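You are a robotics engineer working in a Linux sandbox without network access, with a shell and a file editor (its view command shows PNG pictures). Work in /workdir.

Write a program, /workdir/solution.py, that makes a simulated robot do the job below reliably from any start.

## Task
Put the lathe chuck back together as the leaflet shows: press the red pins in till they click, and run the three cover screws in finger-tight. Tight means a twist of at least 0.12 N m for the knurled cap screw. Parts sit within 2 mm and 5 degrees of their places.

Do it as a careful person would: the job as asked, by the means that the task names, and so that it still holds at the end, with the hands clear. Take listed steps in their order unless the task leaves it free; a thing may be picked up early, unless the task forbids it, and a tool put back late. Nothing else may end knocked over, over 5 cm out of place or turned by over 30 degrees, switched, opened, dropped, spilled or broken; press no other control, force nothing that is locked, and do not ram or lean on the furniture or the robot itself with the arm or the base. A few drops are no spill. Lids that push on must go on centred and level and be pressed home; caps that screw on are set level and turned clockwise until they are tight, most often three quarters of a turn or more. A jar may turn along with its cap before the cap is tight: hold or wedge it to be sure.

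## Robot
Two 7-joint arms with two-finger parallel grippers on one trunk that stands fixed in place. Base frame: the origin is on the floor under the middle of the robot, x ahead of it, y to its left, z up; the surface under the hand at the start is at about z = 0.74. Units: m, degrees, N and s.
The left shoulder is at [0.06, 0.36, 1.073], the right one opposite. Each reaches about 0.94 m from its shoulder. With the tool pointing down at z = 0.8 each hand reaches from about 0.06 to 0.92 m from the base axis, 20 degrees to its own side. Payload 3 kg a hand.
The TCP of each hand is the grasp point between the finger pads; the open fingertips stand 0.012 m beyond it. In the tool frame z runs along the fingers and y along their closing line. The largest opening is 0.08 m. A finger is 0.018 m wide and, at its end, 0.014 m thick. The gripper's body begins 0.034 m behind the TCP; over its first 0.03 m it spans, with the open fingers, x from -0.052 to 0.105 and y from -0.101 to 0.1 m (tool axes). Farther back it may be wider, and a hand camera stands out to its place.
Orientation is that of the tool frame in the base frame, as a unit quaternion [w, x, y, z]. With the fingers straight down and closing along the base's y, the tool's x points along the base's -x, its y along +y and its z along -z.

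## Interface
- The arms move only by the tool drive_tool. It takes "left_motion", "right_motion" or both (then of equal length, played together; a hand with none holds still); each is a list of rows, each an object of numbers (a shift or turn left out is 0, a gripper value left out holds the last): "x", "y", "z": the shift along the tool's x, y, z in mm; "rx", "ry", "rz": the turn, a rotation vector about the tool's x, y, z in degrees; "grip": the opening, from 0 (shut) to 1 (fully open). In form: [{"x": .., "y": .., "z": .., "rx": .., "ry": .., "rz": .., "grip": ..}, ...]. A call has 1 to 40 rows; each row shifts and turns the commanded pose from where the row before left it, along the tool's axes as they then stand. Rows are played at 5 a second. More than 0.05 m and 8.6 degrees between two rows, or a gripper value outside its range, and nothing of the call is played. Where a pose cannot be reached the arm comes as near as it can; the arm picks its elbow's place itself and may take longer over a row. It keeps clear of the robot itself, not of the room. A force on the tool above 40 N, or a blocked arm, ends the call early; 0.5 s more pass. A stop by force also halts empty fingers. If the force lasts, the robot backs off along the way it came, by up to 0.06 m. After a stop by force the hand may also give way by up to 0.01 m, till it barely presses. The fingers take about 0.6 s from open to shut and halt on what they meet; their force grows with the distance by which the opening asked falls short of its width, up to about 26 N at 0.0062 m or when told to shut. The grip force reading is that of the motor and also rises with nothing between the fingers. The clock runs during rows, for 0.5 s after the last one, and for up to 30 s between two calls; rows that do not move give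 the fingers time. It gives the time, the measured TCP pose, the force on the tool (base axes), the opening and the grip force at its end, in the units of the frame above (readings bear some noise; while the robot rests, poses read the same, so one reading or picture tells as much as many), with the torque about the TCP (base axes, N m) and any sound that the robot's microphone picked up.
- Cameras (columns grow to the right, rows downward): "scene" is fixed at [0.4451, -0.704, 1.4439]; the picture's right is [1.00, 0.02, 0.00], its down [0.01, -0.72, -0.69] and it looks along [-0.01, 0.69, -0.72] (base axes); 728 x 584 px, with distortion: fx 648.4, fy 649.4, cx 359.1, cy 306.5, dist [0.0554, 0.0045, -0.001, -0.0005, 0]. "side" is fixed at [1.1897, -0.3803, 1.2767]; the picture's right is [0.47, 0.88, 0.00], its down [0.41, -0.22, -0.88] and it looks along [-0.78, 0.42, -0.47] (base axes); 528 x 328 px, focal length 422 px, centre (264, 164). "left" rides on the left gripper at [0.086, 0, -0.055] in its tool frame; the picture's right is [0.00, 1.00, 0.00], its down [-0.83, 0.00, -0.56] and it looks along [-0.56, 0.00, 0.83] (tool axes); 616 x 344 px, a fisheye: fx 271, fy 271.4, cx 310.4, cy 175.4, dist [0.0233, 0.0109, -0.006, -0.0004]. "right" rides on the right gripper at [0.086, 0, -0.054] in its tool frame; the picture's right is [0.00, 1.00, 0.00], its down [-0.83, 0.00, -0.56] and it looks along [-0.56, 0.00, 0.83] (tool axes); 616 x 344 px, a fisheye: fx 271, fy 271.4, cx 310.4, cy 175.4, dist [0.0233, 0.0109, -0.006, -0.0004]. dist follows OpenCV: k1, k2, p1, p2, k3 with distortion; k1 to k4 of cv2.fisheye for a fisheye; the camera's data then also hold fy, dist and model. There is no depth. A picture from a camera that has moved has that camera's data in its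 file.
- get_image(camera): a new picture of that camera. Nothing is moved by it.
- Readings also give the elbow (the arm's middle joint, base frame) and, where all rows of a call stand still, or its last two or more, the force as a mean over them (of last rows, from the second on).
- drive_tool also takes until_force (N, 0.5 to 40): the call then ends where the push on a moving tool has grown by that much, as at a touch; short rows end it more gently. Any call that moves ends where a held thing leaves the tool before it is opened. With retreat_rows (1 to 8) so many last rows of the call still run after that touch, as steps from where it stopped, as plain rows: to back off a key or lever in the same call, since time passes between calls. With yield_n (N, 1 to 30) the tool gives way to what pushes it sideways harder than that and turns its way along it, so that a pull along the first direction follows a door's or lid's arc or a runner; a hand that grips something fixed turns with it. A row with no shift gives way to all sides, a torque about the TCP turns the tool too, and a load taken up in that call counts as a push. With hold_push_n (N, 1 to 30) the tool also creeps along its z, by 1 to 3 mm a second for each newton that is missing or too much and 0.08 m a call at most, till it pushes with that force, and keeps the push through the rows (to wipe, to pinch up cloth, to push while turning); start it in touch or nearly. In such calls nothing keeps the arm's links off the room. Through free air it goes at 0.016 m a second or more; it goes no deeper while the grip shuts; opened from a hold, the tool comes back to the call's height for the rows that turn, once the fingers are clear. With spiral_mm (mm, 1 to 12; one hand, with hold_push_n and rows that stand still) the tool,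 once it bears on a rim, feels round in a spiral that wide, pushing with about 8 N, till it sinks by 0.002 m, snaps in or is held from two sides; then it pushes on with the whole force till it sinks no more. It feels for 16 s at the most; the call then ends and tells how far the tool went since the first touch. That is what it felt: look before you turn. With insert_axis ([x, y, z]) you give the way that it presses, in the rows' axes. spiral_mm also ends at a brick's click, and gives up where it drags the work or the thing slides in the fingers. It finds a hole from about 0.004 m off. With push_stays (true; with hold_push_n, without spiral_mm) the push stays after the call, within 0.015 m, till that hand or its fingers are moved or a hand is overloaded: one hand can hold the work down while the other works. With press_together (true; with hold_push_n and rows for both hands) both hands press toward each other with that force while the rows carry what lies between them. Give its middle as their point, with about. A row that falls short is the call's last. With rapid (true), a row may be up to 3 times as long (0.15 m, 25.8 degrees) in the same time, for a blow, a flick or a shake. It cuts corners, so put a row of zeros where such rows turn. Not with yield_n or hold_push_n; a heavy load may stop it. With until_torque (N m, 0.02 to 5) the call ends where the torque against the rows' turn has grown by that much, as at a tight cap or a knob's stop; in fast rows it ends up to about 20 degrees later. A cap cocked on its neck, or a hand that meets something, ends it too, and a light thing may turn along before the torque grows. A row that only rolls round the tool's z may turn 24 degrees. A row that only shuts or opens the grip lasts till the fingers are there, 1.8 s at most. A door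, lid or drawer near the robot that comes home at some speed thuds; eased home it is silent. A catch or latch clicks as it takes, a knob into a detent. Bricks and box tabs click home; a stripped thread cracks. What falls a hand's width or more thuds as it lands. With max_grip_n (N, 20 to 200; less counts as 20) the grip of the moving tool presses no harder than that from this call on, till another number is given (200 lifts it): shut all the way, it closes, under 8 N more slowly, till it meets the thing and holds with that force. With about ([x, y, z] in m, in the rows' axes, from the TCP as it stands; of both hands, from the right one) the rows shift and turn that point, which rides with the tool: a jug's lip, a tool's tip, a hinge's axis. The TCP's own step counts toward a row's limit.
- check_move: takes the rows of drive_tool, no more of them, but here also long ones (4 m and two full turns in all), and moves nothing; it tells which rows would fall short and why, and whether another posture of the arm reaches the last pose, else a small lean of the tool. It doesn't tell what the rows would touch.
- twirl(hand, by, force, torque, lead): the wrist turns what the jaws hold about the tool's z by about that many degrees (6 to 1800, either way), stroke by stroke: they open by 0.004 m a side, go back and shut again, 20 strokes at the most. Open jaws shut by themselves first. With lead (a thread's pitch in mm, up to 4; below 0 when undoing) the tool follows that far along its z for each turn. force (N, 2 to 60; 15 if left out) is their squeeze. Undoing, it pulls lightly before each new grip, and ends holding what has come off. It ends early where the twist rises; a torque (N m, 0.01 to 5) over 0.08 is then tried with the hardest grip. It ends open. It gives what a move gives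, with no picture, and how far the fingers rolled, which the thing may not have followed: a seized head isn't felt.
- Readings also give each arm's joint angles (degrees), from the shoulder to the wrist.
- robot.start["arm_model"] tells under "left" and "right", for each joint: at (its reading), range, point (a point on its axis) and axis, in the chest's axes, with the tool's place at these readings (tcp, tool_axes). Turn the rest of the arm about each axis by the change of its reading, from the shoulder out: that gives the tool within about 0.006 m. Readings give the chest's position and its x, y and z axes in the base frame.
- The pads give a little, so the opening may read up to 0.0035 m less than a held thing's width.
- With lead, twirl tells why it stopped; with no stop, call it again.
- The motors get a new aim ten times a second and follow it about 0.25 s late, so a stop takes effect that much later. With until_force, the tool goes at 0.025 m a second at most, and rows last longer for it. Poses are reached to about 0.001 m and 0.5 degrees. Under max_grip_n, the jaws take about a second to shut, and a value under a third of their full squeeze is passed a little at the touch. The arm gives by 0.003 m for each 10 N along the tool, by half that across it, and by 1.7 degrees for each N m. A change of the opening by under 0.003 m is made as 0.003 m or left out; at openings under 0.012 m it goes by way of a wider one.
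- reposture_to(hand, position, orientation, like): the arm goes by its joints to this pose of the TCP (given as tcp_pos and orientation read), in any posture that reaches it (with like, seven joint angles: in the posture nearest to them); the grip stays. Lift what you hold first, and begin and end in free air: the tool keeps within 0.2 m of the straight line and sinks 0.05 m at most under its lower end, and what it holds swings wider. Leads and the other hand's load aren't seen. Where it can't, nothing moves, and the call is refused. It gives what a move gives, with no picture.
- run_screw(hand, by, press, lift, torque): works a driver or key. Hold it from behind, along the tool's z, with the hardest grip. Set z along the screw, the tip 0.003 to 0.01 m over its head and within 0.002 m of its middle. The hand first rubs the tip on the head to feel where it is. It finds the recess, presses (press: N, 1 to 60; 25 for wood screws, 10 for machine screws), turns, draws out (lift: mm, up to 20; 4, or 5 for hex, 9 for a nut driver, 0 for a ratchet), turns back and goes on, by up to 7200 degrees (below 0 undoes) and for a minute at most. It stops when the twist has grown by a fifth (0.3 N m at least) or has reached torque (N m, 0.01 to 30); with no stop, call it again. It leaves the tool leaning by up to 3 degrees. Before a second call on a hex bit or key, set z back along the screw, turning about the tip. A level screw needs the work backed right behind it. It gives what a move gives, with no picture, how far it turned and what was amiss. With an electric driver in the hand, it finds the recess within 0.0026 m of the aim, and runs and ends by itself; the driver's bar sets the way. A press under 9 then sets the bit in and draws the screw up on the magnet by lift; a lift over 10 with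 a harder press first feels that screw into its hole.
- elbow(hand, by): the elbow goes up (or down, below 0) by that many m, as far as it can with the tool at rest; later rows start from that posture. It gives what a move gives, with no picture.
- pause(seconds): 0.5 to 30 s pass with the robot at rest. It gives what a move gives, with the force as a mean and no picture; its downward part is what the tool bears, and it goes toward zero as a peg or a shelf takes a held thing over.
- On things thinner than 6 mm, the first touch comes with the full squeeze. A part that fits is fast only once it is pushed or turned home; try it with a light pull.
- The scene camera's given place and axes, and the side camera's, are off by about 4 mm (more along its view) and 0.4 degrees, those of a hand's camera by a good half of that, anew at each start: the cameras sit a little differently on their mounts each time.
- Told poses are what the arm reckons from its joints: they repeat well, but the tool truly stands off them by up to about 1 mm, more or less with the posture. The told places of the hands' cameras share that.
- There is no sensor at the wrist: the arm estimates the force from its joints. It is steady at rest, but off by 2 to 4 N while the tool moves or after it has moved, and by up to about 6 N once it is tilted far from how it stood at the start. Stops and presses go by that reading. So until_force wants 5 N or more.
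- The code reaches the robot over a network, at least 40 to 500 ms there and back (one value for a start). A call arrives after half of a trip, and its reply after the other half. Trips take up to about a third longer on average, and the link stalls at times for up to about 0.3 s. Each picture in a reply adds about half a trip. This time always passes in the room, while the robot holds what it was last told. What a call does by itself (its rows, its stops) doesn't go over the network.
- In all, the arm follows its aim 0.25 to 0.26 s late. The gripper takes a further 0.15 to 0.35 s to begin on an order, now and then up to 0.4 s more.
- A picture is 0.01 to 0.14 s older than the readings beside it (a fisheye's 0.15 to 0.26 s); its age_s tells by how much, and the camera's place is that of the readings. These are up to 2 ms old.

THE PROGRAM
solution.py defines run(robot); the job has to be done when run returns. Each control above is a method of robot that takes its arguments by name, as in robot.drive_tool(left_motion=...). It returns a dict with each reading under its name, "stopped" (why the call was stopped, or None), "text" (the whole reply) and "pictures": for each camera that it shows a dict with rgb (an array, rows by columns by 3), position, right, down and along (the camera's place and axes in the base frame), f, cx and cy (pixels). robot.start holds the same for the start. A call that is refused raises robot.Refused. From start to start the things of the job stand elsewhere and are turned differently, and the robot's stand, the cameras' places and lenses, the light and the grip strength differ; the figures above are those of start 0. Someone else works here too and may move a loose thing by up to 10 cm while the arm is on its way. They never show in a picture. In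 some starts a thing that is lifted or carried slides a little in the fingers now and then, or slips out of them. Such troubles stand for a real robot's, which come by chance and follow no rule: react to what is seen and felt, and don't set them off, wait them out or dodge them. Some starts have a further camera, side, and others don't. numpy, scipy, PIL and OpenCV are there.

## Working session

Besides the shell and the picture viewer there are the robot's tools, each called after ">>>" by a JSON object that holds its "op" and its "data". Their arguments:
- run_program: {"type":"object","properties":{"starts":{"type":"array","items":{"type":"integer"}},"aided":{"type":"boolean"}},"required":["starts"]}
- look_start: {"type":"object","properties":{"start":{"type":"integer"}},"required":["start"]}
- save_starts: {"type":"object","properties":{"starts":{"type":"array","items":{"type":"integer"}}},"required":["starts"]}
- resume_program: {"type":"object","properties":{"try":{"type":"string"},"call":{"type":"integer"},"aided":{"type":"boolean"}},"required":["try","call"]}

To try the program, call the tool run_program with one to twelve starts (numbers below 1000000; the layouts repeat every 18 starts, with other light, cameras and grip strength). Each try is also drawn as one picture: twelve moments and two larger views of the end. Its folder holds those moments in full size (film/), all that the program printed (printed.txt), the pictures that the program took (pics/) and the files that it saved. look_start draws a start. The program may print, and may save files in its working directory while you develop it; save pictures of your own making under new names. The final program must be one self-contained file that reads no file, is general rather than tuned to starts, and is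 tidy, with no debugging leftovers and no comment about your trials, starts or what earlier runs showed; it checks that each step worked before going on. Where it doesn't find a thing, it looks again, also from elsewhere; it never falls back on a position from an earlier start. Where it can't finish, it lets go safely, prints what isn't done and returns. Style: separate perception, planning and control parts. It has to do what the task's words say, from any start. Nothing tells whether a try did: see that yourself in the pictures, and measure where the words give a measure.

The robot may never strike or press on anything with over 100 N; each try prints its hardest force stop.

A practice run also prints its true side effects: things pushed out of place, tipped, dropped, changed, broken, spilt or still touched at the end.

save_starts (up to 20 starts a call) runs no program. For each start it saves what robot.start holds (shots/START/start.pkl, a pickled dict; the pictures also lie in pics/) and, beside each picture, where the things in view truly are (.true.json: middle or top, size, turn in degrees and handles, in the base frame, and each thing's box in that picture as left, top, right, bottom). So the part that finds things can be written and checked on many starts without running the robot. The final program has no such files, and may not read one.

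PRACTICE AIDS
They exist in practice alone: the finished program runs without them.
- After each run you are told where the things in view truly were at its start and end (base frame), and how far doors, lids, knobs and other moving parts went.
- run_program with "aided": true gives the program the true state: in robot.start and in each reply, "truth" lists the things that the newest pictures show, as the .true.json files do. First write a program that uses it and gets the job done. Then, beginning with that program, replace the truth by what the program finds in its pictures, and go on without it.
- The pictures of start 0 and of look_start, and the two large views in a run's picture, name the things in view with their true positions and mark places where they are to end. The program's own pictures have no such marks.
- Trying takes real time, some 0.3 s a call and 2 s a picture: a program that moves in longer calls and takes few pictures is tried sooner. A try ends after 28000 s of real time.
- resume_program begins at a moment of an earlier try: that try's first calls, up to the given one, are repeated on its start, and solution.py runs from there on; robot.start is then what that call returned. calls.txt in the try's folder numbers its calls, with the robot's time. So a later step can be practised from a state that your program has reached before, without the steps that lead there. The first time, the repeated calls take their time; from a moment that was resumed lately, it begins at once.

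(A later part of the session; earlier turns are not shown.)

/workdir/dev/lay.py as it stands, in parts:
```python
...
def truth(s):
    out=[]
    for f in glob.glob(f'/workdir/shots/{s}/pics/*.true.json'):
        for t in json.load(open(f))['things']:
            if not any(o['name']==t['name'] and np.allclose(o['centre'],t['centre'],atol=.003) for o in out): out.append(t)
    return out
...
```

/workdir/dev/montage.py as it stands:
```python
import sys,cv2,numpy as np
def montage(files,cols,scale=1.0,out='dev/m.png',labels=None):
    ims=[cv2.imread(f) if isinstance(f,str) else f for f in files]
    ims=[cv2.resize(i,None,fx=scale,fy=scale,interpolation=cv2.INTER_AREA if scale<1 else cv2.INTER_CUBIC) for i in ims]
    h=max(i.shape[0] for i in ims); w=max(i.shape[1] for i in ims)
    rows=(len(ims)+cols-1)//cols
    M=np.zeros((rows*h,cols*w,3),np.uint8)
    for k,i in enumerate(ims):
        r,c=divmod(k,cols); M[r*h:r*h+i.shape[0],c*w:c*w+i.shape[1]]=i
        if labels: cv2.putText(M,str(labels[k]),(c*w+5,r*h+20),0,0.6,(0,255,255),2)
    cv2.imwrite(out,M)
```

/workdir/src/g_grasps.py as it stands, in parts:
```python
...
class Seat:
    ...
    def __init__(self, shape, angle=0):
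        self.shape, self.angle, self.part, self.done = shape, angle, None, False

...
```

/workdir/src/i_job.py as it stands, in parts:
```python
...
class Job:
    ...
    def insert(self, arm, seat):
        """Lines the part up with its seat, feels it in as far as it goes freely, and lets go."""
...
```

```bash
cd /workdir && cat src/h_control.py src/i_job.py
```

```text
# ======================================================================================================
# Control: one arm's moves, grip and camera
# ======================================================================================================

class Link:
    """The robot, and its latest readings."""

    def __init__(self, robot):
        self.robot, self.reply = robot, robot.start

    def call(self, tool, **arguments):
        try:
            self.reply = getattr(self.robot, tool)(**arguments)
        except self.robot.Refused as refusal:
            raise Setback("the robot refused a move: %s" % refusal) from refusal
        return self.reply


class Arm:
    def __init__(self, link, planner, side, kinematics):
        self.link, self.planner, self.side, self.kinematics = link, planner, side, kinematics
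        self.sign, self.other, self.parked = 1 if side == "left" else -1, None, False
        self.mount, self.mount_score = CAMERA_MOUNT, 0.0
        self.chuck = None  # the chuck's pose by this arm's own reckoning
        self.load = None  # (shape, pose in the tool's frame) of what it holds
        self.way_out = []  # poses through which it can leave the tight place it is in

    def reading(self, name):
        return np.array(self.link.reply["%s_%s" % (self.side, name)], float)

    @property
    def tool(self):
        w, x, y, z = self.reading("orientation")
        return frame(Rotation.from_quat([x, y, z, w]).as_matrix(), 1000 * self.reading("tcp_pos"))

    @property
    def joints(self):
        return self.reading("joint angles")

    @property
    def opening(self):
        return 1000 * float(self.reading("width"))

    def look(self):
        picture = self.link.robot.get_image(camera=self.side)["pictures"][self.side]
        return View(picture, self.tool, self.mount, self.opening)

    def call(self, tool, **arguments):
        """Runs one of the robot's moves, and tells why it was stopped, if it was."""
        self.parked = False
        stopped = self.link.call(tool, **arguments)["stopped"]
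        if self.load and self.opening < 2.5:
            shape, self.load = self.load[0], None
            raise Setback("the %s slipped out of the fingers" % shape.name)
        return stopped

    def drive(self, rows, **options):
        return self.call("drive_tool", **{self.side + "_motion": rows}, **options)

    def grip(self, opening):
        if opening == 0 or abs(opening - self.opening) > 1.5:
            self.drive([{"grip": float(np.clip(opening / FULL_OPENING, 0, 1))}])

    def close_on(self, width):
        """Shuts the fingers, and tells whether they hold something of this width."""
        self.grip(0)
        return -3.2 < self.opening - width < 1

    def release(self, opening):
        self.load = None
        self.grip(opening)

    def rows_through(self, poses):
        steps = [difference(a, b) for a, b in zip([self.tool] + list(poses), poses)]
        return [dict(zip(("x", "y", "z", "rx", "ry", "rz"), map(float, step))) for step in steps]

    def rows_to(self, goal, step):
        change = difference(self.tool, goal)
        count = int(np.clip(np.ceil(max(np.linalg.norm(change[:3]) / step, np.linalg.norm(change[3:]) / 8)), 1, 39))
        return self.rows_through(self.tool @ motion(change * np.linspace(0, 1, count + 1)[1:, None])) + [{}]

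    def move(self, goal, step=25.0):
        """A straight move through free air."""
        stopped = self.drive(self.rows_to(goal, step))
        if stopped:
            raise Setback("a move of the %s hand was stopped: %s" % (self.side, stopped))

    def settle(self, goal, within=0.35):
        """Moves to a goal nearby and works off what error is left."""
        for gain in (1, 0.8, 0.8, 0.8):
            error = difference(self.tool, goal)
            if np.linalg.norm(error[:3]) < within and np.linalg.norm(error[3:]) < 0.4:
                break
            self.move(self.tool @ motion(gain * error), 15)

    def feel(self, goal, force, step=3.0):
        """Moves towards the goal until it meets this force; tells how far short of the goal it ended."""
        way, short = unit(place(goal) - place(self.tool)), np.inf
        for _ in range(4):
            stopped = self.drive(self.rows_to(goal, step), until_force=force)
            before, short = short, float((place(goal) - place(self.tool)) @ way)
            if not stopped or short < 1 or before - short < 0.8:
                break
        return short

    def search(self, way, force, width):
        """Presses along a direction of the base frame and feels round in a spiral for the hole."""
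        self.drive([{}] * 4, hold_push_n=force, spiral_mm=width, insert_axis=list(map(float, way @ self.tool[:3, :3])))

    def lift(self, height):
        self.move(raised(self.tool, height), 15)

    def withdraw(self):
        while self.way_out:
            self.move(self.way_out.pop(0), 15)

    def travel(self, goal):
        for pose, joints in self.planner.route(self, goal):
            if joints is not None:
                x, y, z, w = map(float, Rotation.from_matrix(pose[:3, :3]).as_quat())
                stopped = self.call("reposture_to", hand=self.side, position=list(map(float, place(pose) / 1000)),
                                    orientation=[w, x, y, z], like=list(map(float, joints)))
                if stopped:
                    raise Setback("a move of the %s hand was stopped: %s" % (self.side, stopped))
            elif np.abs(difference(self.tool, pose)).max() > 3:
                self.move(pose)

    def park(self):
        if not self.parked:
            self.travel(downward(vector(400, 470 * self.sign, 1050), 180))
            self.parked = True

    def take_turn(self):
        self.other.park()

    def close_views(self, target, distances, ignore=()):
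        """Two pictures of a place from different sides."""
        self.take_turn()
        self.grip(FULL_OPENING)
        views = []
        for _ in range(2):
            self.travel(self.planner.viewpoint(self, target, views, distances, ignore))
            views.append(self.look())
        return views


# ======================================================================================================
# The job
# ======================================================================================================

class Job:
    ATTEMPTS = 6
    # Rounds of places for the left camera, mirrored for the right one: x, y, and the tool's yaw and pitch.
    OVERVIEWS = [[(420, 200, 180, 20), (660, 330, 180, 20)], [(600, 30, 180, 30), (430, 400, 180, 28)],
                 [(380, 10, 180, 15), (700, 200, 150, 25)]]

    def __init__(self, robot):
        link, self.scene = Link(robot), Scene()
        kinematics = {side: Kinematics(robot.start, side) for side in ("left", "right")}
        self.planner = Planner(self.scene, [model.pivots[0] for model in kinematics.values()])
        self.left, self.right = self.arms = [Arm(link, self.planner, *item) for item in kinematics.items()]
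        self.left.other, self.right.other = self.right, self.left
        self.seats = ([Seat(GEAR), Seat(RING)] + [Seat(shape, angle) for shape in (PINION, PIN) for angle in PIN_ANGLES]
                      + [Seat(COVER, SCREW_ANGLES[0])] + [Seat(SCREW, angle) for angle in SCREW_ANGLES])

    def run(self):
        for seat in self.seats:
            if not self.persist(seat):
                break
        self.clear_hands()
        for seat in self.seats:
            if not seat.done:
                print("Not done: the %s at %d degrees round the chuck." % (seat.shape.name, seat.angle))
        if all(seat.done for seat in self.seats):
            print("The chuck is together: the pins are pressed home and the screws are tight.")

    def persist(self, seat):
        """Fits one part, looking afresh and trying again after each setback."""
        for attempt in range(self.ATTEMPTS):
            try:
                if attempt:
                    self.clear_hands()
                if seat.part is None and (attempt or not self.scene.loose(seat.shape)):
                    self.survey(seat.shape, rounds=1 + attempt // 2)
                self.fit(seat)
                return True
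            except Setback as setback:
                print("Setback with the %s: %s." % (seat.shape.name, setback))
        return False

    def clear_hands(self):
        """Leaves tight places, lays down what the hands hold, and parks them."""
        for action in (self.back_out, self.empty_hand, Arm.park):
            for arm in sorted(self.arms, key=lambda arm: arm.load is not None):
                try:
                    action(arm)
                except Setback as setback:
                    print("Setback while clearing the hands: %s." % setback)

    @staticmethod
    def back_out(arm):
        if arm.load is None and arm.way_out and arm.opening > 2.5:
            arm.grip(min(arm.opening + 7, FULL_OPENING))
        arm.withdraw()

    def empty_hand(self, arm):
        if arm.load:
            arm.take_turn()
            self.set_down(arm)

    # ---- looking ----

    def survey(self, needed, rounds):
        """Looks over the table, from further places as long as the chuck or the part needed is missing."""
        wanted, views = Counter(seat.shape for seat in self.seats if seat.part is None), []
        if self.scene.chuck is None:
            for arm in self.arms:
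                arm.lift(max(0, 1070 - arm.tool[2, 3]))
        for done, spots in enumerate(self.OVERVIEWS, 1):
            for arm in sorted(self.arms, key=lambda arm: arm.parked):
                views += self.overview(arm, spots)
            read_scene(self.scene, views, wanted)
            if done >= rounds and self.scene.loose(needed) and self.scene.leaflet is not None:
                break
        if not self.scene.loose(needed):
            raise Setback("it is nowhere to be seen")
        for arm in sorted(self.arms, key=lambda arm: arm.parked):
            if arm.chuck is None:
                self.measure_chuck(arm)

    @staticmethod
    def overview(arm, spots):
        arm.take_turn()
        arm.grip(FULL_OPENING)
        views = []
        for x, y, yaw, pitch in spots:
            tool = downward(np.zeros(3), yaw * arm.sign, pitch)
            arm.travel(frame(origin=vector(x, y * arm.sign, 1145) - place(tool @ arm.mount)) @ tool)
            views.append(arm.look())
        if arm.mount_score < 0.65:
            fit = calibrate_mount(views)
            if fit.score > arm.mount_score:
                arm.mount, arm.mount_score = fit
        for view in views:
            view.mount = arm.mount
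        return views

    def measure_chuck(self, arm):
        """Each arm measures the chuck for itself, so that its own errors drop out."""
        views = arm.close_views(place(self.scene.chuck), (160, 200))
        fit = locate_chuck(self.scene.chuck, views, (0, 60) if arm.other.chuck is None else (0,))
        if fit.score < CHUCK.least_score:
            if arm.other.chuck is None:
                self.scene.chuck = None
            raise Setback("the chuck is not where it seemed to be")
        arm.chuck = self.scene.chuck = fit.pose

    def inspect(self, arm, part):
        views = arm.close_views(part.centre, (190, 240) if isinstance(part.shape, Disc) else (140, 180, 230), [part])
        if not locate(self.scene, part, views):
            self.scene.dismissed.append((part.shape, part.centre))
            raise Setback("it is not where it was seen")

    def check_hold(self, arm):
        """Looks at how the part sits in the fingers now."""
        shape, held = arm.load
        fit = locate_near(shape, arm.look().from_tool(), held)
        arm.load = shape, fit.pose

    # ---- fetching ----

    def fetch(self, seat):
        """Ends with a part for the seat in a hand, held the way it goes in; returns that arm."""
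        part = self.scene.easiest(seat.shape)
        arm = self.left if part.centre[1] > (150 if seat.shape in (PIN, SCREW) else 0) else self.right
        try:
            for _ in range(4):
                self.inspect(arm, part)
                grasp = plan_grasp(self.planner, [arm, arm.other], part, seat)
                if grasp.arm is not arm:
                    arm = grasp.arm
                    self.inspect(arm, part)
                    grasp = plan_grasp(self.planner, [arm], part, seat)
                self.pick(grasp, part)
                if grasp.direct:
                    return self.hand_over(arm, seat) if seat.shape in (PIN, SCREW) else arm
                part = self.set_down(arm)
            raise Setback("it will not lie so that it can be taken")
        except Setback:
            self.scene.troubles.append(part.centre)
            raise

    def pick(self, grasp, part):
        arm, hover = grasp.arm, raised(grasp.tool, HOVER)
        arm.grip(grasp.opening)
        arm.travel(hover)
        arm.settle(hover, 1)
        if not still_there(part, arm.look()):
            raise Setback("it has been moved")
        arm.way_out = [hover]
        if arm.feel(raised(grasp.tool, 8), 10, 5) < 2:
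            arm.settle(raised(grasp.tool, 8), 0.5)
        if arm.feel(grasp.tool, 8, 2) > 1.6:
            raise Setback("the fingers met something on the way down")
        held = inverse(arm.tool) @ part.pose
        if not arm.close_on(grasp.width):
            raise Setback("the fingers closed to %.1f mm, not %.1f mm" % (arm.opening, grasp.width))
        held[1, 3] -= apply(held, getattr(part.shape, "head", 0) * Z)[1]
        arm.load = part.shape, held
        self.scene.parts.remove(part)
        arm.withdraw()

    def set_down(self, arm):
        """Lays the load on the table; returns it as a loose part."""
        tool = plan_set_down(self.planner, arm)
        arm.travel(raised(tool, HOVER))
        arm.way_out = [raised(tool, HOVER)]
        arm.feel(raised(tool, -1), 6)
        part = Part(arm.load[0], arm.tool @ arm.load[1])
        arm.release(min(arm.opening + 10, FULL_OPENING))
        arm.withdraw()
        self.scene.parts.append(part)
        return part

    def hand_over(self, holder, seat):
        """The other hand takes the pin or screw by its head, so that it points along that hand's fingers."""
        taker, shape = holder.other, seat.shape
        offer, take = plan_meeting(self.planner, holder, place(seat.pose(self.scene.chuck)))
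        holder.travel(offer)
        holder.settle(offer, 1.5)
        self.check_hold(holder)
        offered = holder.tool @ holder.load[1]
        taker.grip(2 * shape.radius + 8)
        taker.travel(offered @ take @ shift(z=-70))
        taker.way_out, holder.way_out = [taker.tool], [holder.tool @ shift(z=-50)]
        taker.settle(offered @ take @ shift(z=-22), 1)
        offered = locate_near(shape, taker.look(), offered).pose
        taker.settle(offered @ take @ shift(z=-14), 0.5)
        if taker.feel(offered @ take, 8, 2) > 1.6 or not taker.close_on(2 * shape.radius):
            raise Setback("the other hand did not get hold of it")
        held = inverse(taker.tool) @ offered @ take @ shift(z=HEAD_GRIP)
        held[1, 3] = 0
        holder.release(22)
        taker.load, taker.way_out = (shape, held), []
        holder.withdraw()
        holder.park()
        return taker

    # ---- fitting ----

    def fit(self, seat):
        arm = None
        if seat.part is None:
            arm = self.fetch(seat)
            self.insert(arm, seat)
        finish = {PINION: self.push_pinion, PIN: self.press_pin, COVER: self.check_cover, SCREW: self.run_screw_in}
        if seat.shape in finish:
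            seat.arm = arm or seat.arm
            finish[seat.shape](seat.arm, seat)
        seat.arm, seat.done = None, True
        for arm in self.arms:
            arm.withdraw()

    def insert(self, arm, seat):
        """Lines the part up with its seat, feels it in as far as it goes freely, and lets go."""
        def tool(short):
            return seat.pose(arm.chuck, short) @ turn(Z, roll) @ inverse(arm.load[1])

        def short_of_let_go():
            return (place(tool(seat.let_go)) - place(arm.tool)) @ way

        if seat.shape is SCREW:
            yaw, stroke = plan_stroke(self.planner, arm, seat)
            roll = yaw_of(seat.pose(arm.chuck)) - yaw
        else:
            cost = placing_costs(self.planner, arm, seat, arm.load[1][None])[0]
            if not np.isfinite(cost).any():
                raise Setback("the hand cannot reach its place")
            roll = seat.rolls[cost.argmin()]
        way = unit(place(tool(0)) - place(tool(1)))
        arm.travel(tool(seat.entry))
        arm.way_out = [arm.tool, raised(arm.tool, 25)]
        arm.settle(tool(seat.entry), 1.5)
        self.check_hold(arm)
        arm.settle(tool(seat.entry - 2))
        beyond = 0 if seat.shape is PINION else 2
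        arm.feel(tool(seat.let_go - beyond), 8, 2.5)
        if short_of_let_go() > 1.8:
            arm.search(way, 10, 4)
            arm.feel(tool(seat.let_go - beyond), 8, 2.5)
        if short_of_let_go() > 1.8:
            raise Setback("it stuck %.1f mm short of its place" % short_of_let_go())
        if seat.shape is SCREW:
            self.start_thread(arm, stroke)
        arm.release(seat.release_opening)
        seat.part = Part(seat.shape, seat.pose(self.scene.chuck), fitted=True)
        self.scene.parts.append(seat.part)

    def unseat(self, seat, reason):
        self.scene.parts.remove(seat.part)
        seat.part = None
        raise Setback(reason)

    def come_to(self, arm, pose, opening):
        """Brings the fingers to a pose at the chuck, from close by or from anywhere."""
        if arm.way_out:
            arm.move(pose, 10)
            arm.grip(opening)
        else:
            arm.take_turn()
            arm.grip(opening)
            arm.travel(raised(pose, 25))
        arm.way_out = [pose, raised(pose, 25)]
        arm.settle(pose, 0.7)

    def push_pinion(self, arm, seat):
        """Pushes the pinion home with the side of the shut fingers."""
        def tool(short):
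            return downward(place(seat.pose(arm.chuck, short + PAD_HALF)) + 5.5 * Z, yaw)

        yaws = yaw_of(arm.chuck) + seat.angle + np.array([0, 180])
        yaw = yaws[np.abs(wrap(yaws - yaw_of(arm.tool))).argmin()]
        self.come_to(arm, tool(seat.let_go + 5), 0)
        short = arm.feel(tool(-2), 14, 2) - 2
        if short > 1.8:
            raise Setback("it stands %.1f mm out of its bore" % short)

    def head_height(self, arm, seat):
        """Feels with the shut fingertips how far the head of a pin or screw stands above where it is to end."""
        top = place(seat.pose(arm.chuck)) + (FINGERTIP - seat.shape.back) * Z
        return arm.feel(downward(top - 4 * Z, yaw_of(arm.tool)), 7, 1.5) - 4

    def press_pin(self, arm, seat):
        top = place(seat.pose(arm.chuck)) + (FINGERTIP - PIN.back) * Z
        above = downward(top + (seat.let_go + 4) * Z, yaw_of(arm.tool) if arm.way_out else 180)
        self.come_to(arm, above, 0)
        for step in (2, 3.5, 5):
            arm.drive(arm.rows_to(downward(top - 16 * Z, yaw_of(above)), step), until_force=36)
            arm.move(above)
            height = self.head_height(arm, seat)
            if height < -2.5:
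                self.unseat(seat, "it is not in its hole")
            if height < 1.6:
                return
            arm.move(above)
        raise Setback("it stands %.1f mm proud" % height)

    def check_cover(self, arm, seat):
        arm.withdraw()
        home = seat.pose(arm.chuck)
        fit = locate_disc(seat.part, arm.close_views(place(home), (170, 210), [seat.part]))
        error = difference(home, fit.pose)
        log("NOTE cover", error)

    def start_thread(self, arm, stroke):
        """The first stroke, about the screw's own axis however it sits in the fingers."""
        axis, angles = place(arm.tool @ arm.load[1]), np.arange(8, stroke + 1, 8)
        arm.drive(arm.rows_through(upright(axis - vector(z=angles * SCREW_PITCH / 360), -angles)
                                   @ frame(origin=-axis) @ arm.tool), until_torque=0.3)

    def run_screw_in(self, arm, seat):
        """Turns the screw in, stroke by stroke, until it resists a slow twist; then feels that its head is down."""
        yaw, stroke = plan_stroke(self.planner, arm, seat)
        home, row = place(seat.pose(arm.chuck)) + HEAD_GRIP * Z, {"rz": 24, "z": 24 * SCREW_PITCH / 360}
        if not arm.way_out:
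            self.come_to(arm, downward(home + seat.let_go * Z, yaw), seat.release_opening)
        out = seat.let_go - stroke * SCREW_PITCH / 360
        for _ in range(int(np.ceil(3000 / stroke))):
            self.regrip(arm, seat, downward(home + max(out, 0.5) * Z, yaw))
            stopped = arm.drive([row] * (stroke // 24), until_torque=0.3)
            out -= stroke * SCREW_PITCH / 360
            if stopped or out < -0.5:
                self.regrip(arm, seat, downward(home + max(out, 0.5) * Z, yaw))
                if arm.drive([{"rz": 6}] * min(stroke // 6, 10), until_torque=0.15):
                    break
        else:
            raise Setback("it does not get tight")
        arm.release(seat.release_opening)
        self.come_to(arm, downward(home + (FINGERTIP + seat.let_go) * Z, yaw_of(arm.tool)), 0)
        height = self.head_height(arm, seat)
        log("NOTE screw height", height, out)
        if height > 1.6:
            raise Setback("it is tight with its head %.1f mm up" % height)

    def regrip(self, arm, seat, pose):
        """Opens the fingers, swings back to the pose and shuts them on the screw's head."""
        arm.release(seat.release_opening)
        back = (yaw_of(pose) - yaw_of(arm.tool) + 30) % 360 - 30
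        count = int(np.ceil(abs(back) / 24))
        if count:
            arm.drive([{"rz": float(-back / count)}] * count)
        arm.way_out = [raised(pose, 35)]
        arm.settle(pose, 0.6)
        if not arm.close_on(2 * SCREW.radius):
            self.unseat(seat, "it is not in its hole")


def run(robot):
    Job(robot).run()
```

```bash
cd /workdir && cat dev/core.py dev/tail.py dev/build.py dev/t7.py dev/lay.py
```

```text
"""Loads src/*.py into one namespace for offline tests."""
import glob,json,sys,time
sys.path.insert(0,'/workdir/dev')
for _f in sorted(glob.glob('/workdir/src/*.py')): exec(compile(open(_f).read(),_f,'exec'))
from montage import montage
from lay import truth
np.set_printoptions(precision=2,suppress=True,linewidth=200)
def pic(f):
    d=json.load(open(f[:-4]+'.json')); d['rgb']=cv2.imread(f)[...,::-1].copy(); return d
import pickle,functools
@functools.cache
def start_of(s): return pickle.load(open(f'/workdir/shots/{s}/start.pkl','rb'))
@functools.cache
def told_mount(s,h):
    st=start_of(s); q=st[h+'_orientation']; T=frame(Rotation.from_quat([*q[1:],q[0]]).as_matrix(),1000*np.array(st[h+'_tcp_pos']))
    return inverse(T)@told_camera_pose(st['pictures'][h])
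@functools.cache
def true_mount(s,h): return calibrate_mount([view(f'/workdir/shots/{s}/pics/000_{h}.png',cal=False)]).pose
def view(f,opening=80.,cal=True):
    import re
    s=int(re.search(r'(?:shots/|_start)(\d+)/',f).group(1)); h='left' if 'left' in f.split('/')[-1] else 'right'; p=pic(f)
    v=View(p,told_camera_pose(p)@inverse(told_mount(s,h)),true_mount(s,h) if cal else told_mount(s,h),opening); v.file=f; return v
COL={0:(255,255,255),1:(0,255,255),2:(255,0,255),3:(255,255,0),4:(0,0,255),5:(0,255,0),6:(0,128,255)}
def overlay(v,items,size=360,margin=12,gamma=.75,box=None):
    """items: (shape,pose) list; crops around the first"""
    pts=[];cols=[]
    for k,(sh,po) in enumerate(items):
        e=sh.outline(apply(inverse(po),place(v.pose))); P=apply(po,e.point); ok=v.sees(P); px=v.project(P)[ok]
        if k==0 and box is None:
            if not len(px): px=np.array([v.centre])
            c=(px.min(0)+px.max(0))/2; h=(px.max(0)-px.min(0)).max()/2+margin; box=(c,h)
        pts+=list(px); cols+=[(200,200,200) if a==b else COL[max(a,b) if min(a,b)==0 else a] for a,b in zip(e.inside[ok],e.outside[ok])]
    c,h=box; s=size/(2*h); M=np.array([[s,0,size/2-s*c[0]],[0,s,size/2-s*c[1]]])
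    im=cv2.imread(v.file) if hasattr(v,'file') else v.rgb[...,::-1]
    im=cv2.warpAffine((255*(im/255.)**gamma).astype(np.uint8),M,(size,size),flags=cv2.INTER_CUBIC)
    for p,k in zip(pts,cols): cv2.circle(im,tuple(int(x) for x in np.round((M@np.r_[p,1])*16)),20,k,-1,cv2.LINE_AA,4)
    return im
def rim_report(shape,items,reach=3):
    """items: (view,pose). Per (z,r) circle: least-squares dz, dr."""
    G={}
    for v,po in items:
        m=match_edges(shape,po,v,reach)
        if not m: continue
        rad=unit(m.point*[1,1,0]); e=lambda d:((v.project(apply(po,m.point+d))-m.pixel)*m.normal).sum(1)
        e0=e(0); J=np.stack([e(.1*Z)-e0,e(.1*rad)-e0],1)*10
        for p,j,r,w in zip(m.point,J,e0,m.weight):
            k=(round(p[2],2),round(np.hypot(*p[:2]),2))
            if any(abs(k[0]-z)<.01 and abs(k[1]-q)<.01 for z,q in zip(shape.z,shape.r)): G.setdefault(k,[]).append((*j,r,w))
    for k,a in sorted(G.items()):
        a=np.array(a); x=np.zeros(2)
        for _ in range(8):
            w=a[:,3]/(1+((a[:,:2]@x+a[:,2])/.7)**2); x=-np.linalg.solve((a[:,:2].T*w)@a[:,:2]+.05*np.eye(2),(a[:,:2].T*w)@a[:,2])
        print('  ',shape.name,(float(k[0]),float(k[1])),'->',np.array(k)+x,'n',len(a),'w',round(a[:,3].mean(),2))
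class Run:
    def __init__(s,d):
        s.d=glob.glob(f'/workdir/runs/{d}*')[0] if not d.startswith('/') else d; s.rec=pickle.load(open(s.d+'/rec.pkl','rb'))
        s.files=[f for f in sorted(glob.glob(s.d+'/pics/*.png'),key=lambda f:int(f.split('/')[-1].split('_')[0])) if not f.split('/')[-1].startswith('000')]
        s.m={}; s.start=int(s.d.split('start')[-1].split('_')[0])
    def side(s,i): return 'left' if 'left' in s.files[i].split('/')[-1] else 'right'
    def view(s,i,mount=None,tool=None,opening='rec'):
        r=s.rec['views'][i]; v=View(pic(s.files[i]),r['tool'] if tool is None else tool,s.mount(s.side(i)) if mount is None else mount,r['opening'] if opening=='rec' else opening); v.file=s.files[i]; return v
    def mount(s,side):
        if side not in s.m: s.m[side]=calibrate_mount([s.view(i,CAMERA_MOUNT) for i in [i for i in range(len(s.rec['views'])) if s.side(i)==side][:2]]).pose
        return s.m[side]
    def fit(s,k):
        f=s.rec['fits'][k]; return SHAPES[f['shape']],[s.view(i,m,t,o) for i,t,m,o in f['views']],f
SHAPES={sh.name:sh for sh in (PIN,SCREW,PINION,GEAR,RING,COVER,CHUCK,BLOCK,LEAFLET)}


# ---- development hooks (not in the final program) ----
import pickle as _pk, time as _time, traceback as _tb
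_REC={'views':[],'fits':[]}; _LOG=[]; _DEPTH=[0]; _LINK=[None]
np.set_printoptions(precision=2,suppress=True,linewidth=200)
def log(*a):
    t=_LINK[0].reply.get('time',0) if _LINK[0] else 0
    _LOG.append('%6.1f '%t+' '.join(str(round(float(x),2)) if isinstance(x,(float,np.floating)) else str(x) for x in a))
def _flush():
    open('log.txt','w').write('\n'.join(_LOG)+'\n'); _pk.dump(_REC,open('rec.pkl','wb'))
_N=[0]
_call=Link.call
def _lcall(self,tool,**kw):
    _LINK[0]=self; _N[0]+=1
    try: r=_call(self,tool,**kw)
    except Setback as e: log('#%d'%_N[0],'REFUSED',tool,kw if tool!='drive_tool' else '',e); raise
    side=kw.get('hand') or ('left' if 'left_motion' in kw else 'right'); rows=kw.get(side+'_motion',[])
    opt={k:v for k,v in kw.items() if k not in ('left_motion','right_motion','hand','position','orientation','like','insert_axis')}
    extra=[l[:160] for l in r['text'].split('\n') if l and not l.startswith(('left_','right_','time','chest','left joints','right joints'))]
    log(' #%d'%_N[0],side[0],'J' if tool!='drive_tool' else 'g' if 'grip' in rows[0] else 'm%d'%len(rows),np.round(1000*np.array(r[side+'_tcp_pos']),1),'F',np.round(r[side+'_force'],1),'w',1000*r[side+'_width'],np.round(r[side+'_joint angles']).astype(int) if tool!='drive_tool' else 'j7 %d'%r[side+'_joint angles'][6],opt or '',' | '.join(extra))
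    return r
Link.call=_lcall
_View=View.__init__
def _vinit(self,picture,tool,mount,opening):
    _View(self,picture,tool,mount,opening); _N[0]+=1; self.id=len(_REC['views'])
    _REC['views'].append(dict(call=_N[0],tool=tool,opening=opening,told=np.array([picture[k] for k in ('right','down','along','position')])))
View.__init__=_vinit
def _wrapfit(fn):
    def f(shape,views,guess,spread,*a,**k):
        _DEPTH[0]+=1
        try: r=fn(shape,views,guess,spread,*a,**k)
        finally: _DEPTH[0]-=1
        if _DEPTH[0]==0:
            g=np.array(guess); one=g if g.ndim==2 else None
            _REC['fits'].append(dict(fn=fn.__name__,shape=shape.name,views=[(v.id,v.tool,v.mount,v.opening) for v in views],guess=g,spread=spread,a=a,k=k,pose=r.pose,score=r.score))
            log('FIT%d'%(len(_REC['fits'])-1),shape.name,'pics',[_REC['views'][v.id]['call'] for v in views],'at',place(r.pose),'axis',axis_of(r.pose),'score',r.score,'moved' if one is not None else '',difference(one,r.pose) if one is not None else '')
        return r
    return f
fit_shape=_wrapfit(fit_shape); best_fit=_wrapfit(best_fit)
_sb=Setback.__init__
def _sbinit(self,*a): _sb(self,*a); log('SETBACK',*a)
Setback.__init__=_sbinit
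_run=run
def run(robot):
    t=_time.process_time()
    try: _run(robot)
    except Exception: log(_tb.format_exc()); print(_tb.format_exc()[-900:])
    finally:
        _flush(); print('cpu %.0f'%(_time.process_time()-t),'calls',_N[0],'pics',len(_REC['views'])); print('\n'.join(l[:150] for l in _LOG if 'SETBACK' in l or 'NOTE' in l)[-900:])
import sys,glob
mode=sys.argv[1] if len(sys.argv)>1 else 'debug'
src=''.join(open(f).read() for f in sorted(glob.glob('/workdir/src/*.py'))).rstrip()+'\n'
if mode not in ('debug','final'): src+='\n\n'+open(f'/workdir/dev/{mode}.py').read()
if mode!='final': src+=open('/workdir/dev/tail.py').read()
compile(src,'solution.py','exec'); open('/workdir/solution.py','w').write(src); print(mode,src.count('\n'),'lines')
from core import *
NM={'red pin':'retaining','screw':'screw','pinion':'pinion','scroll gear':'gear','thrust ring':'ring','cover':'cover'}
def cases(kinds):
    for s in (5,6,8,9,11,16):
        R=Run(f'015_start{s}'); S=R.rec['scene']; sc=Scene(); sc.chuck,sc.block,sc.leaflet=S['chuck'],S['block'],S['leaflet']; sc.parts=[Part(SHAPES[n],p) for n,p in S['parts']]
        for k,side,mt,ids in R.rec['looks']:
            p=sc.parts[k]
            if p.shape in kinds:
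                T=[t for t in truth(s) if NM[p.shape.name] in t['name']]; t=min(T,key=lambda t:level_distance(1000*np.array(t['centre']),p.centre))
                yield s,sc,p,[R.view(i) for i in ids],t
if __name__=='__main__':
  out=[]
  for s,sc,p,V,t in cases((PIN,SCREW)):
    t0=time.time(); f=locate_rod(sc,p,V); c=1000*np.array(t['centre']); fl=resting_flat(sc,p.shape,f.pose)
    print(s,p.shape.name[-5:],'seen',np.round(p.centre-c,0),'fit',np.round(apply(f.pose,p.shape.middle*Z)-c,1),'yaw %.0f rise %.0f (%d)'%(wrap(yaw_of(f.pose,2)-t['yaw'],90),90-angle_between(axis_of(f.pose),Z),t['tilt']-90),'sc %.2f'%f.score,'flat' if fl is not None else '','t %.1f'%(time.time()-t0))
    out+=[overlay(v,[(p.shape,f.pose)],size=160,margin=14) for v in V]
  montage(out,12,1,'dev/m1.png')
import json,glob,sys,numpy as np
def truth(s):
    out=[]
    for f in glob.glob(f'/workdir/shots/{s}/pics/*.true.json'):
        for t in json.load(open(f))['things']:
            if not any(o['name']==t['name'] and np.allclose(o['centre'],t['centre'],atol=.003) for o in out): out.append(t)
    return out
if __name__=='__main__':
    for s in range(18):
        T=truth(s)
        print(s,' | '.join(f"{t['name'].split()[-1][:5]} {t['centre'][0]*1000:.0f},{t['centre'][1]*1000:.0f},{t['centre'][2]*1000:.0f} y{t['yaw']:.0f} t{t['tilt']}" for t in sorted(T,key=lambda t:t['name']) if t['name']!='pinion'))
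```

```bash
cd /workdir && python - <<'E'
import sys; sys.path.insert(0,'dev')
from lay import truth
for t in truth(0): print({k:v for k,v in t.items() if k not in ('box',)})
E
python dev/lay.py | cut -c1-400
```

```text
{'name': 'scroll gear', 'centre': [0.609, 0.278, 0.752], 'size': [0.099, 0.099, 0.024], 'yaw': 50.0, 'tilt': 0, 'foot_top_z': [0.74, 0.764]}
{'name': 'thrust ring', 'centre': [0.364, 0.267, 0.744], 'size': [0.052, 0.052, 0.008], 'yaw': 50.0, 'tilt': 0, 'foot_top_z': [0.74, 0.748]}
{'name': 'back cover', 'centre': [0.561, 0.497, 0.75], 'size': [0.126, 0.121, 0.02], 'yaw': -104.0, 'tilt': 0, 'foot_top_z': [0.74, 0.76]}
{'name': 'pinion', 'centre': [0.37, -0.135, 0.761], 'size': [0.018, 0.018, 0.046], 'yaw': -77.0, 'tilt': 90, 'foot_top_z': [0.752, 0.77]}
{'name': 'pinion', 'centre': [0.384, -0.198, 0.761], 'size': [0.018, 0.018, 0.046], 'yaw': -77.0, 'tilt': 90, 'foot_top_z': [0.752, 0.77]}
{'name': 'pinion', 'centre': [0.399, -0.262, 0.761], 'size': [0.018, 0.018, 0.046], 'yaw': -77.0, 'tilt': 90, 'foot_top_z': [0.752, 0.77]}
{'name': 'retaining pin', 'centre': [0.571, -0.294, 0.746], 'size': [0.013, 0.013, 0.021], 'yaw': -95.0, 'tilt': 90, 'foot_top_z': [0.74, 0.753]}
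{'name': 'knurled cap screw', 'centre': [0.669, 0.166, 0.748], 'size': [0.016, 0.016, 0.023], 'yaw': 59.0, 'tilt': 90, 'foot_top_z': [0.74, 0.756]}
{'name': 'retaining pin', 'centre': [0.684, -0.002, 0.746], 'size': [0.013, 0.013, 0.021], 'yaw': -132.0, 'tilt': 90, 'foot_top_z': [0.74, 0.753]}
{'name': 'knurled cap screw', 'centre': [0.357, -0.034, 0.748], 'size': [0.016, 0.016, 0.023], 'yaw': 94.0, 'tilt': 90, 'foot_top_z': [0.74, 0.756]}
{'name': 'retaining pin', 'centre': [0.64, -0.072, 0.746], 'size': [0.013, 0.013, 0.021], 'yaw': -151.0, 'tilt': 90, 'foot_top_z': [0.74, 0.753]}
{'name': 'knurled cap screw', 'centre': [0.487, -0.352, 0.748], 'size': [0.016, 0.016, 0.023], 'yaw': 40.0, 'tilt': 90, 'foot_top_z': [0.74, 0.756]}
{'name': 'parts block', 'centre': [0.427, -0.188, 0.749], 'size': [0.21, 0.157, 0.018], 'yaw': -77.0, 'tilt': 0, 'foot_top_z': [0.74, 0.758]}
{'name': 'leaflet', 'centre': [0.845, 0.052, 0.873], 'size': [0.42, 0.193, 0.265], 'yaw': -80.0, 'tilt': 0, 'foot_top_z': [0.74, 1.005]}
0 cover 561,497,750 y-104 t0 | screw 669,166,748 y59 t90 | screw 357,-34,748 y94 t90 | screw 487,-352,748 y40 t90 | leafl 845,52,873 y-80 t0 | block 427,-188,749 y-77 t0 | pin 571,-294,746 y-95 t90 | pin 684,-2,746 y-132 t90 | pin 640,-72,746 y-151 t90 | gear 609,278,752 y50 t0 | ring 364,267,744 y50 t0
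1 cover 513,383,750 y122 t0 | screw 703,92,748 y94 t90 | screw 405,-85,748 y84 t90 | screw 391,-202,748 y-59 t90 | leafl 872,158,873 y-103 t0 | block 613,-159,749 y-78 t0 | pin 491,-222,746 y-30 t90 | pin 431,70,746 y-166 t90 | pin 394,12,746 y-167 t90 | gear 424,202,752 y-180 t0 | ring 670,181,744 y-40 t0
2 cover 508,328,750 y92 t0 | screw 334,118,748 y76 t90 | screw 361,-12,748 y-131 t90 | screw 421,-198,748 y-36 t90 | leafl 808,155,873 y-86 t0 | block 590,-224,749 y-86 t0 | pin 378,43,746 y-8 t90 | pin 366,-103,746 y-86 t90 | pin 357,-298,746 y-129 t90 | gear 607,175,752 y-33 t0 | ring 468,189,744 y-67 t0
3 cover 433,389,750 y-172 t0 | screw 467,-366,748 y-84 t90 | screw 326,-85,748 y-101 t90 | screw 620,30,748 y-130 t90 | leafl 767,131,873 y-92 t0 | lid 1035,-260,1065 y90 t0 | block 494,-220,749 y-90 t0 | pin 343,-259,746 y-94 t90 | pin 587,-70,746 y143 t90 | pin 312,-150,746 y-56 t90 | gear 558,192,752 y62 t0 | ring 303,59,744 y-169 t0
4 cover 701,335,750 y-33 t0 | screw 382,-191,748 y141 t90 | screw 776,-301,748 y-125 t90 | screw 723,-382,748 y-119 t90 | leafl 836,-14,873 y-92 t0 | block 563,-256,749 y-91 t0 | pin 680,-283,746 y-80 t90 | pin 469,-87,746 y176 t90 | pin 503,-402,746 y-103 t90 | gear 475,141,752 y-11 t0 | ring 390,-46,744 y-42 t0
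5 cover 476,330,750 y-179 t0 | screw 313,-330,748 y-13 t90 | screw 589,-398,747 y28 t72 | screw 675,-242,748 y79 t90 | leafl 707,27,873 y-82 t0 | block 476,-361,749 y-85 t0 | pin 551,-171,746 y-47 t90 | pin 307,-119,746 y-26 t90 | pin 353,-130,746 y165 t90 | gear 325,20,752 y-155 t0 | ring 442,186,744 y-177 t0
6 cover 663,407,750 y126 t0 | screw 741,16,748 y-176 t90 | screw 878,-325,748 y141 t90 | screw 700,-79,748 y57 t90 | leafl 906,-10,873 y-88 t0 | block 660,-222,749 y-92 t0 | pin 457,46,746 y-95 t90 | pin 521,-179,746 y140 t90 | pin 771,-73,746 y-10 t90 | gear 678,209,752 y56 t0 | ring 487,232,744 y-150 t0
7 cover 371,348,750 y-1 t0 | bottl 1035,-310,961 y90 t0 | screw 584,-90,748 y49 t90 | screw 384,-90,748 y41 t90 | screw 578,-140,748 y-51 t90 | leafl 759,119,873 y-95 t0 | lid 1035,-310,1065 y90 t0 | block 456,-241,749 y-88 t0 | pin 428,-73,756 y-101 t90 | pin 476,135,746 y0 t90 | pin 609,53,746 y-157 t90 | gear 568,301,752 y-74 t0 | ring 347,107,744 y-62 t0
8 cover 396,470,750 y-69 t0 | bottl 1035,-210,961 y90 t0 | screw 593,-115,748 y-149 t90 | screw 470,-33,748 y-127 t90 | screw 618,-194,748 y91 t90 | leafl 767,171,873 y-89 t0 | lid 1035,-210,1065 y90 t0 | block 464,-187,749 y-90 t0 | pin 327,23,746 y-71 t90 | pin 584,-71,746 y150 t90 | pin 333,116,746 y-140 t90 | gear 487,280,752 y111 t0 | ring 293,288,744 y-18 t0
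9 cover 513,478,750 y-128 t0 | screw 741,-158,748 y-25 t90 | screw 397,-32,751 y134 t180 | screw 476,-51,752 y0 t124 | leafl 786,207,873 y-90 t0 | block 465,-160,749 y-102 t0 | pin 639,129,746 y-59 t90 | pin 398,37,746 y-154 t90 | pin 798,-153,746 y82 t90 | gear 505,285,752 y5 t0 | ring 371,107,744 y-154 t0
10 cover 583,177,750 y48 t0 | screw 527,-422,748 y36 t90 | screw 470,-127,748 y-122 t90 | screw 640,-107,748 y59 t90 | leafl 818,-11,873 y-81 t0 | block 544,-270,749 y-90 t0 | pin 810,-276,746 y101 t90 | pin 375,29,746 y-119 t90 | pin 415,-276,746 y-154 t90 | gear 387,120,752 y-92 t0 | ring 421,297,744 y-72 t0
11 cover 546,434,750 y170 t0 | screw 370,-67,748 y21 t90 | screw 681,-199,748 y-174 t90 | screw 504,-421,748 y-177 t90 | leafl 782,117,873 y-97 t0 | block 489,-237,749 y-90 t0 | pin 640,-131,746 y-104 t90 | pin 474,-343,756 y-129 t90 | pin 339,-180,746 y157 t90 | gear 439,219,752 y175 t0 | ring 611,138,744 y11 t0
12 cover 519,497,750 y-134 t0 | screw 639,-39,748 y101 t90 | screw 454,-268,748 y-169 t90 | screw 559,-46,748 y122 t90 | leafl 930,135,873 y-80 t0 | block 648,-192,749 y-89 t0 | pin 429,62,746 y-104 t90 | pin 831,-146,746 y-10 t90 | pin 713,-4,746 y37 t90 | gear 513,215,752 y46 t0 | ring 605,358,744 y116 t0
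13 cover 573,445,750 y-163 t0 | screw 424,64,748 y119 t90 | screw 713,-19,748 y-80 t90 | screw 764,-232,748 y-37 t90 | leafl 874,53,873 y-88 t0 | block 503,-215,749 y-71 t0 | pin 525,144,746 y118 t90 | pin 525,-384,746 y-4 t90 | pin 503,-54,746 y-100 t90 | gear 664,167,752 y-47 t0 | ring 408,-16,744 y104 t0
14 cover 620,464,750 y-74 t0 | screw 760,-40,748 y141 t90 | screw 441,101,748 y-127 t90 | screw 708,41,748 y-8 t90 | leafl 864,221,873 y-95 t0 | block 574,-170,749 y-84 t0 | pin 588,17,746 y-166 t90 | pin 463,48,746 y54 t90 | pin 812,-187,746 y74 t90 | gear 642,319,752 y87 t0 | ring 413,272,744 y6 t0
15 cover 544,352,750 y-150 t0 | screw 420,35,748 y133 t90 | screw 707,-92,748 y-90 t90 | screw 532,-185,748 y-129 t90 | block 564,-341,749 y-77 t0 | pin 420,-131,746 y-148 t90 | pin 624,-216,746 y46 t90 | pin 724,-360,746 y-8 t90 | gear 614,106,752 y-73 t0 | ring 397,121,744 y-142 t0
16 cover 539,408,750 y23 t0 | screw 750,-371,748 y-104 t90 | screw 647,-179,748 y47 t90 | screw 341,-344,748 y5 t90 | leafl 821,-74,873 y-94 t0 | block 549,-358,749 y-88 t0 | pin 599,-62,756 y-70 t90 | pin 513,-468,751 y-129 t126 | pin 361,-279,746 y-71 t90 | gear 374,214,752 y164 t0 | ring 440,75,744 y129 t0
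17 cover 489,400,750 y-12 t0 | screw 337,-4,748 y-72 t90 | screw 424,-469,748 y-165 t90 | screw 535,-375,748 y-58 t90 | leafl 756,-36,873 y-97 t0 | block 521,-211,749 y-98 t0 | pin 488,-366,746 y-54 t90 | pin 385,-169,746 y-177 t90 | pin 308,-256,746 y-99 t90 | gear 475,179,752 y161 t0 | ring 343,122,744 y105 t0
```

```bash
cd /workdir && python dev/build.py debug
```

```text
debug 1756 lines
```

```bash
cd /workdir && sed -i 's/self.shape, self.angle, self.part, self.done = shape, angle, None, False/self.shape, self.angle, self.part, self.arm, self.done = shape, angle, None, None, False/' src/g_grasps.py && python dev/build.py debug
```

```text
debug 1756 lines
```

>>> {"op": "run_program", "data": {"starts": [0]}}

```text
start 0: the program ran to its end; ended at 297 s after 131 calls; force stops 0; side effects: none; picture: runs/016_start0/film.png
truly, at the start (base frame, m): scroll gear middle [0.609, 0.278, 0.752], turned 50.0 degrees; thrust ring middle [0.364, 0.267, 0.744], turned 50.0 degrees; back cover middle [0.561, 0.497, 0.75], turned -104.0 degrees; pinion middle [0.37, -0.135, 0.761], turned -77.0 degrees; pinion middle [0.384, -0.198, 0.761], turned -77.0 degrees; pinion middle [0.399, -0.262, 0.761], turned -77.0 degrees; retaining pin middle [0.571, -0.294, 0.746], turned -95.0 degrees; knurled cap screw middle [0.669, 0.166, 0.748], turned 59.0 degrees; retaining pin middle [0.684, -0.002, 0.746], turned -132.0 degrees; knurled cap screw middle [0.357, -0.034, 0.748], turned 94.0 degrees; retaining pin middle [0.64, -0.072, 0.746], turned -151.0 degrees; knurled cap screw middle [0.487, -0.352, 0.748], turned 40.0 degrees; parts block middle [0.427, -0.188, 0.749], turned -77.0 degrees; leaflet middle [0.845, 0.052, 0.873], turned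 -80.0 degrees
truly, at the end (base frame, m): scroll gear middle [0.609, 0.278, 0.752], turned 50.0 degrees; thrust ring middle [0.364, 0.267, 0.744], turned 50.0 degrees; back cover middle [0.561, 0.497, 0.75], turned -104.0 degrees; pinion middle [0.37, -0.135, 0.761], turned -77.0 degrees; pinion middle [0.384, -0.198, 0.761], turned -77.0 degrees; pinion middle [0.399, -0.262, 0.761], turned -77.0 degrees; retaining pin middle [0.571, -0.294, 0.746], turned -95.0 degrees; knurled cap screw middle [0.669, 0.166, 0.748], turned 59.0 degrees; retaining pin middle [0.684, -0.002, 0.746], turned -132.0 degrees; knurled cap screw middle [0.357, -0.034, 0.748], turned 94.0 degrees; retaining pin middle [0.64, -0.072, 0.746], turned -151.0 degrees; knurled cap screw middle [0.487, -0.352, 0.748], turned 40.0 degrees; parts block middle [0.427, -0.188, 0.749], turned -77.0 degrees
Setback with the scroll gear: no hand can get at the scroll gear.
Setback with the scroll gear: no hand can get at the scroll gear.
Setback with the scroll gear: no hand can get at the scroll gear.
Setback with the scroll gear: no hand can get at the scroll gear.
Setback with the scroll gear: the robot refused a move: it found no way there; nothing moved.
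Setback with the scroll gear: the robot refused a move: it found no way there; nothing moved.
Not done: the scroll gear at 0 degrees round the chuck.
Not done: the thrust ring at 0 degrees round the chuck.
Not done: the pinion at 0 degrees round the chuck.
Not done: the pinion at 120 degrees round the chuck.
Not done: the pinion at 240 degrees round the chuck.
Not done: the red pin at 0 degrees round the chuck.
Not done: the red pin at 120 degrees round the chuck.
Not done: the red pin at 240 degrees round the chuck.
Not done: the cover at 60 degrees round the chuck.
Not done: the screw at 60 degrees round the chuck.
Not done: the screw at 180 degrees round the chuck.
Not done: the screw at 300 degrees round the chuck.
cpu 76 calls 131 pics 54
  49.0 SETBACK no hand can get at the scroll gear
  81.5 SETBACK no hand can get at the scroll gear
 134.2 SETBACK no hand can get at the scroll gear
 191.0 SETBACK no hand can get at the scroll gear
 242.0 SETBACK the robot refused a move: it found no way there; nothing moved
 293.9 SETBACK the robot refused a move: it found no way there; nothing moved
```

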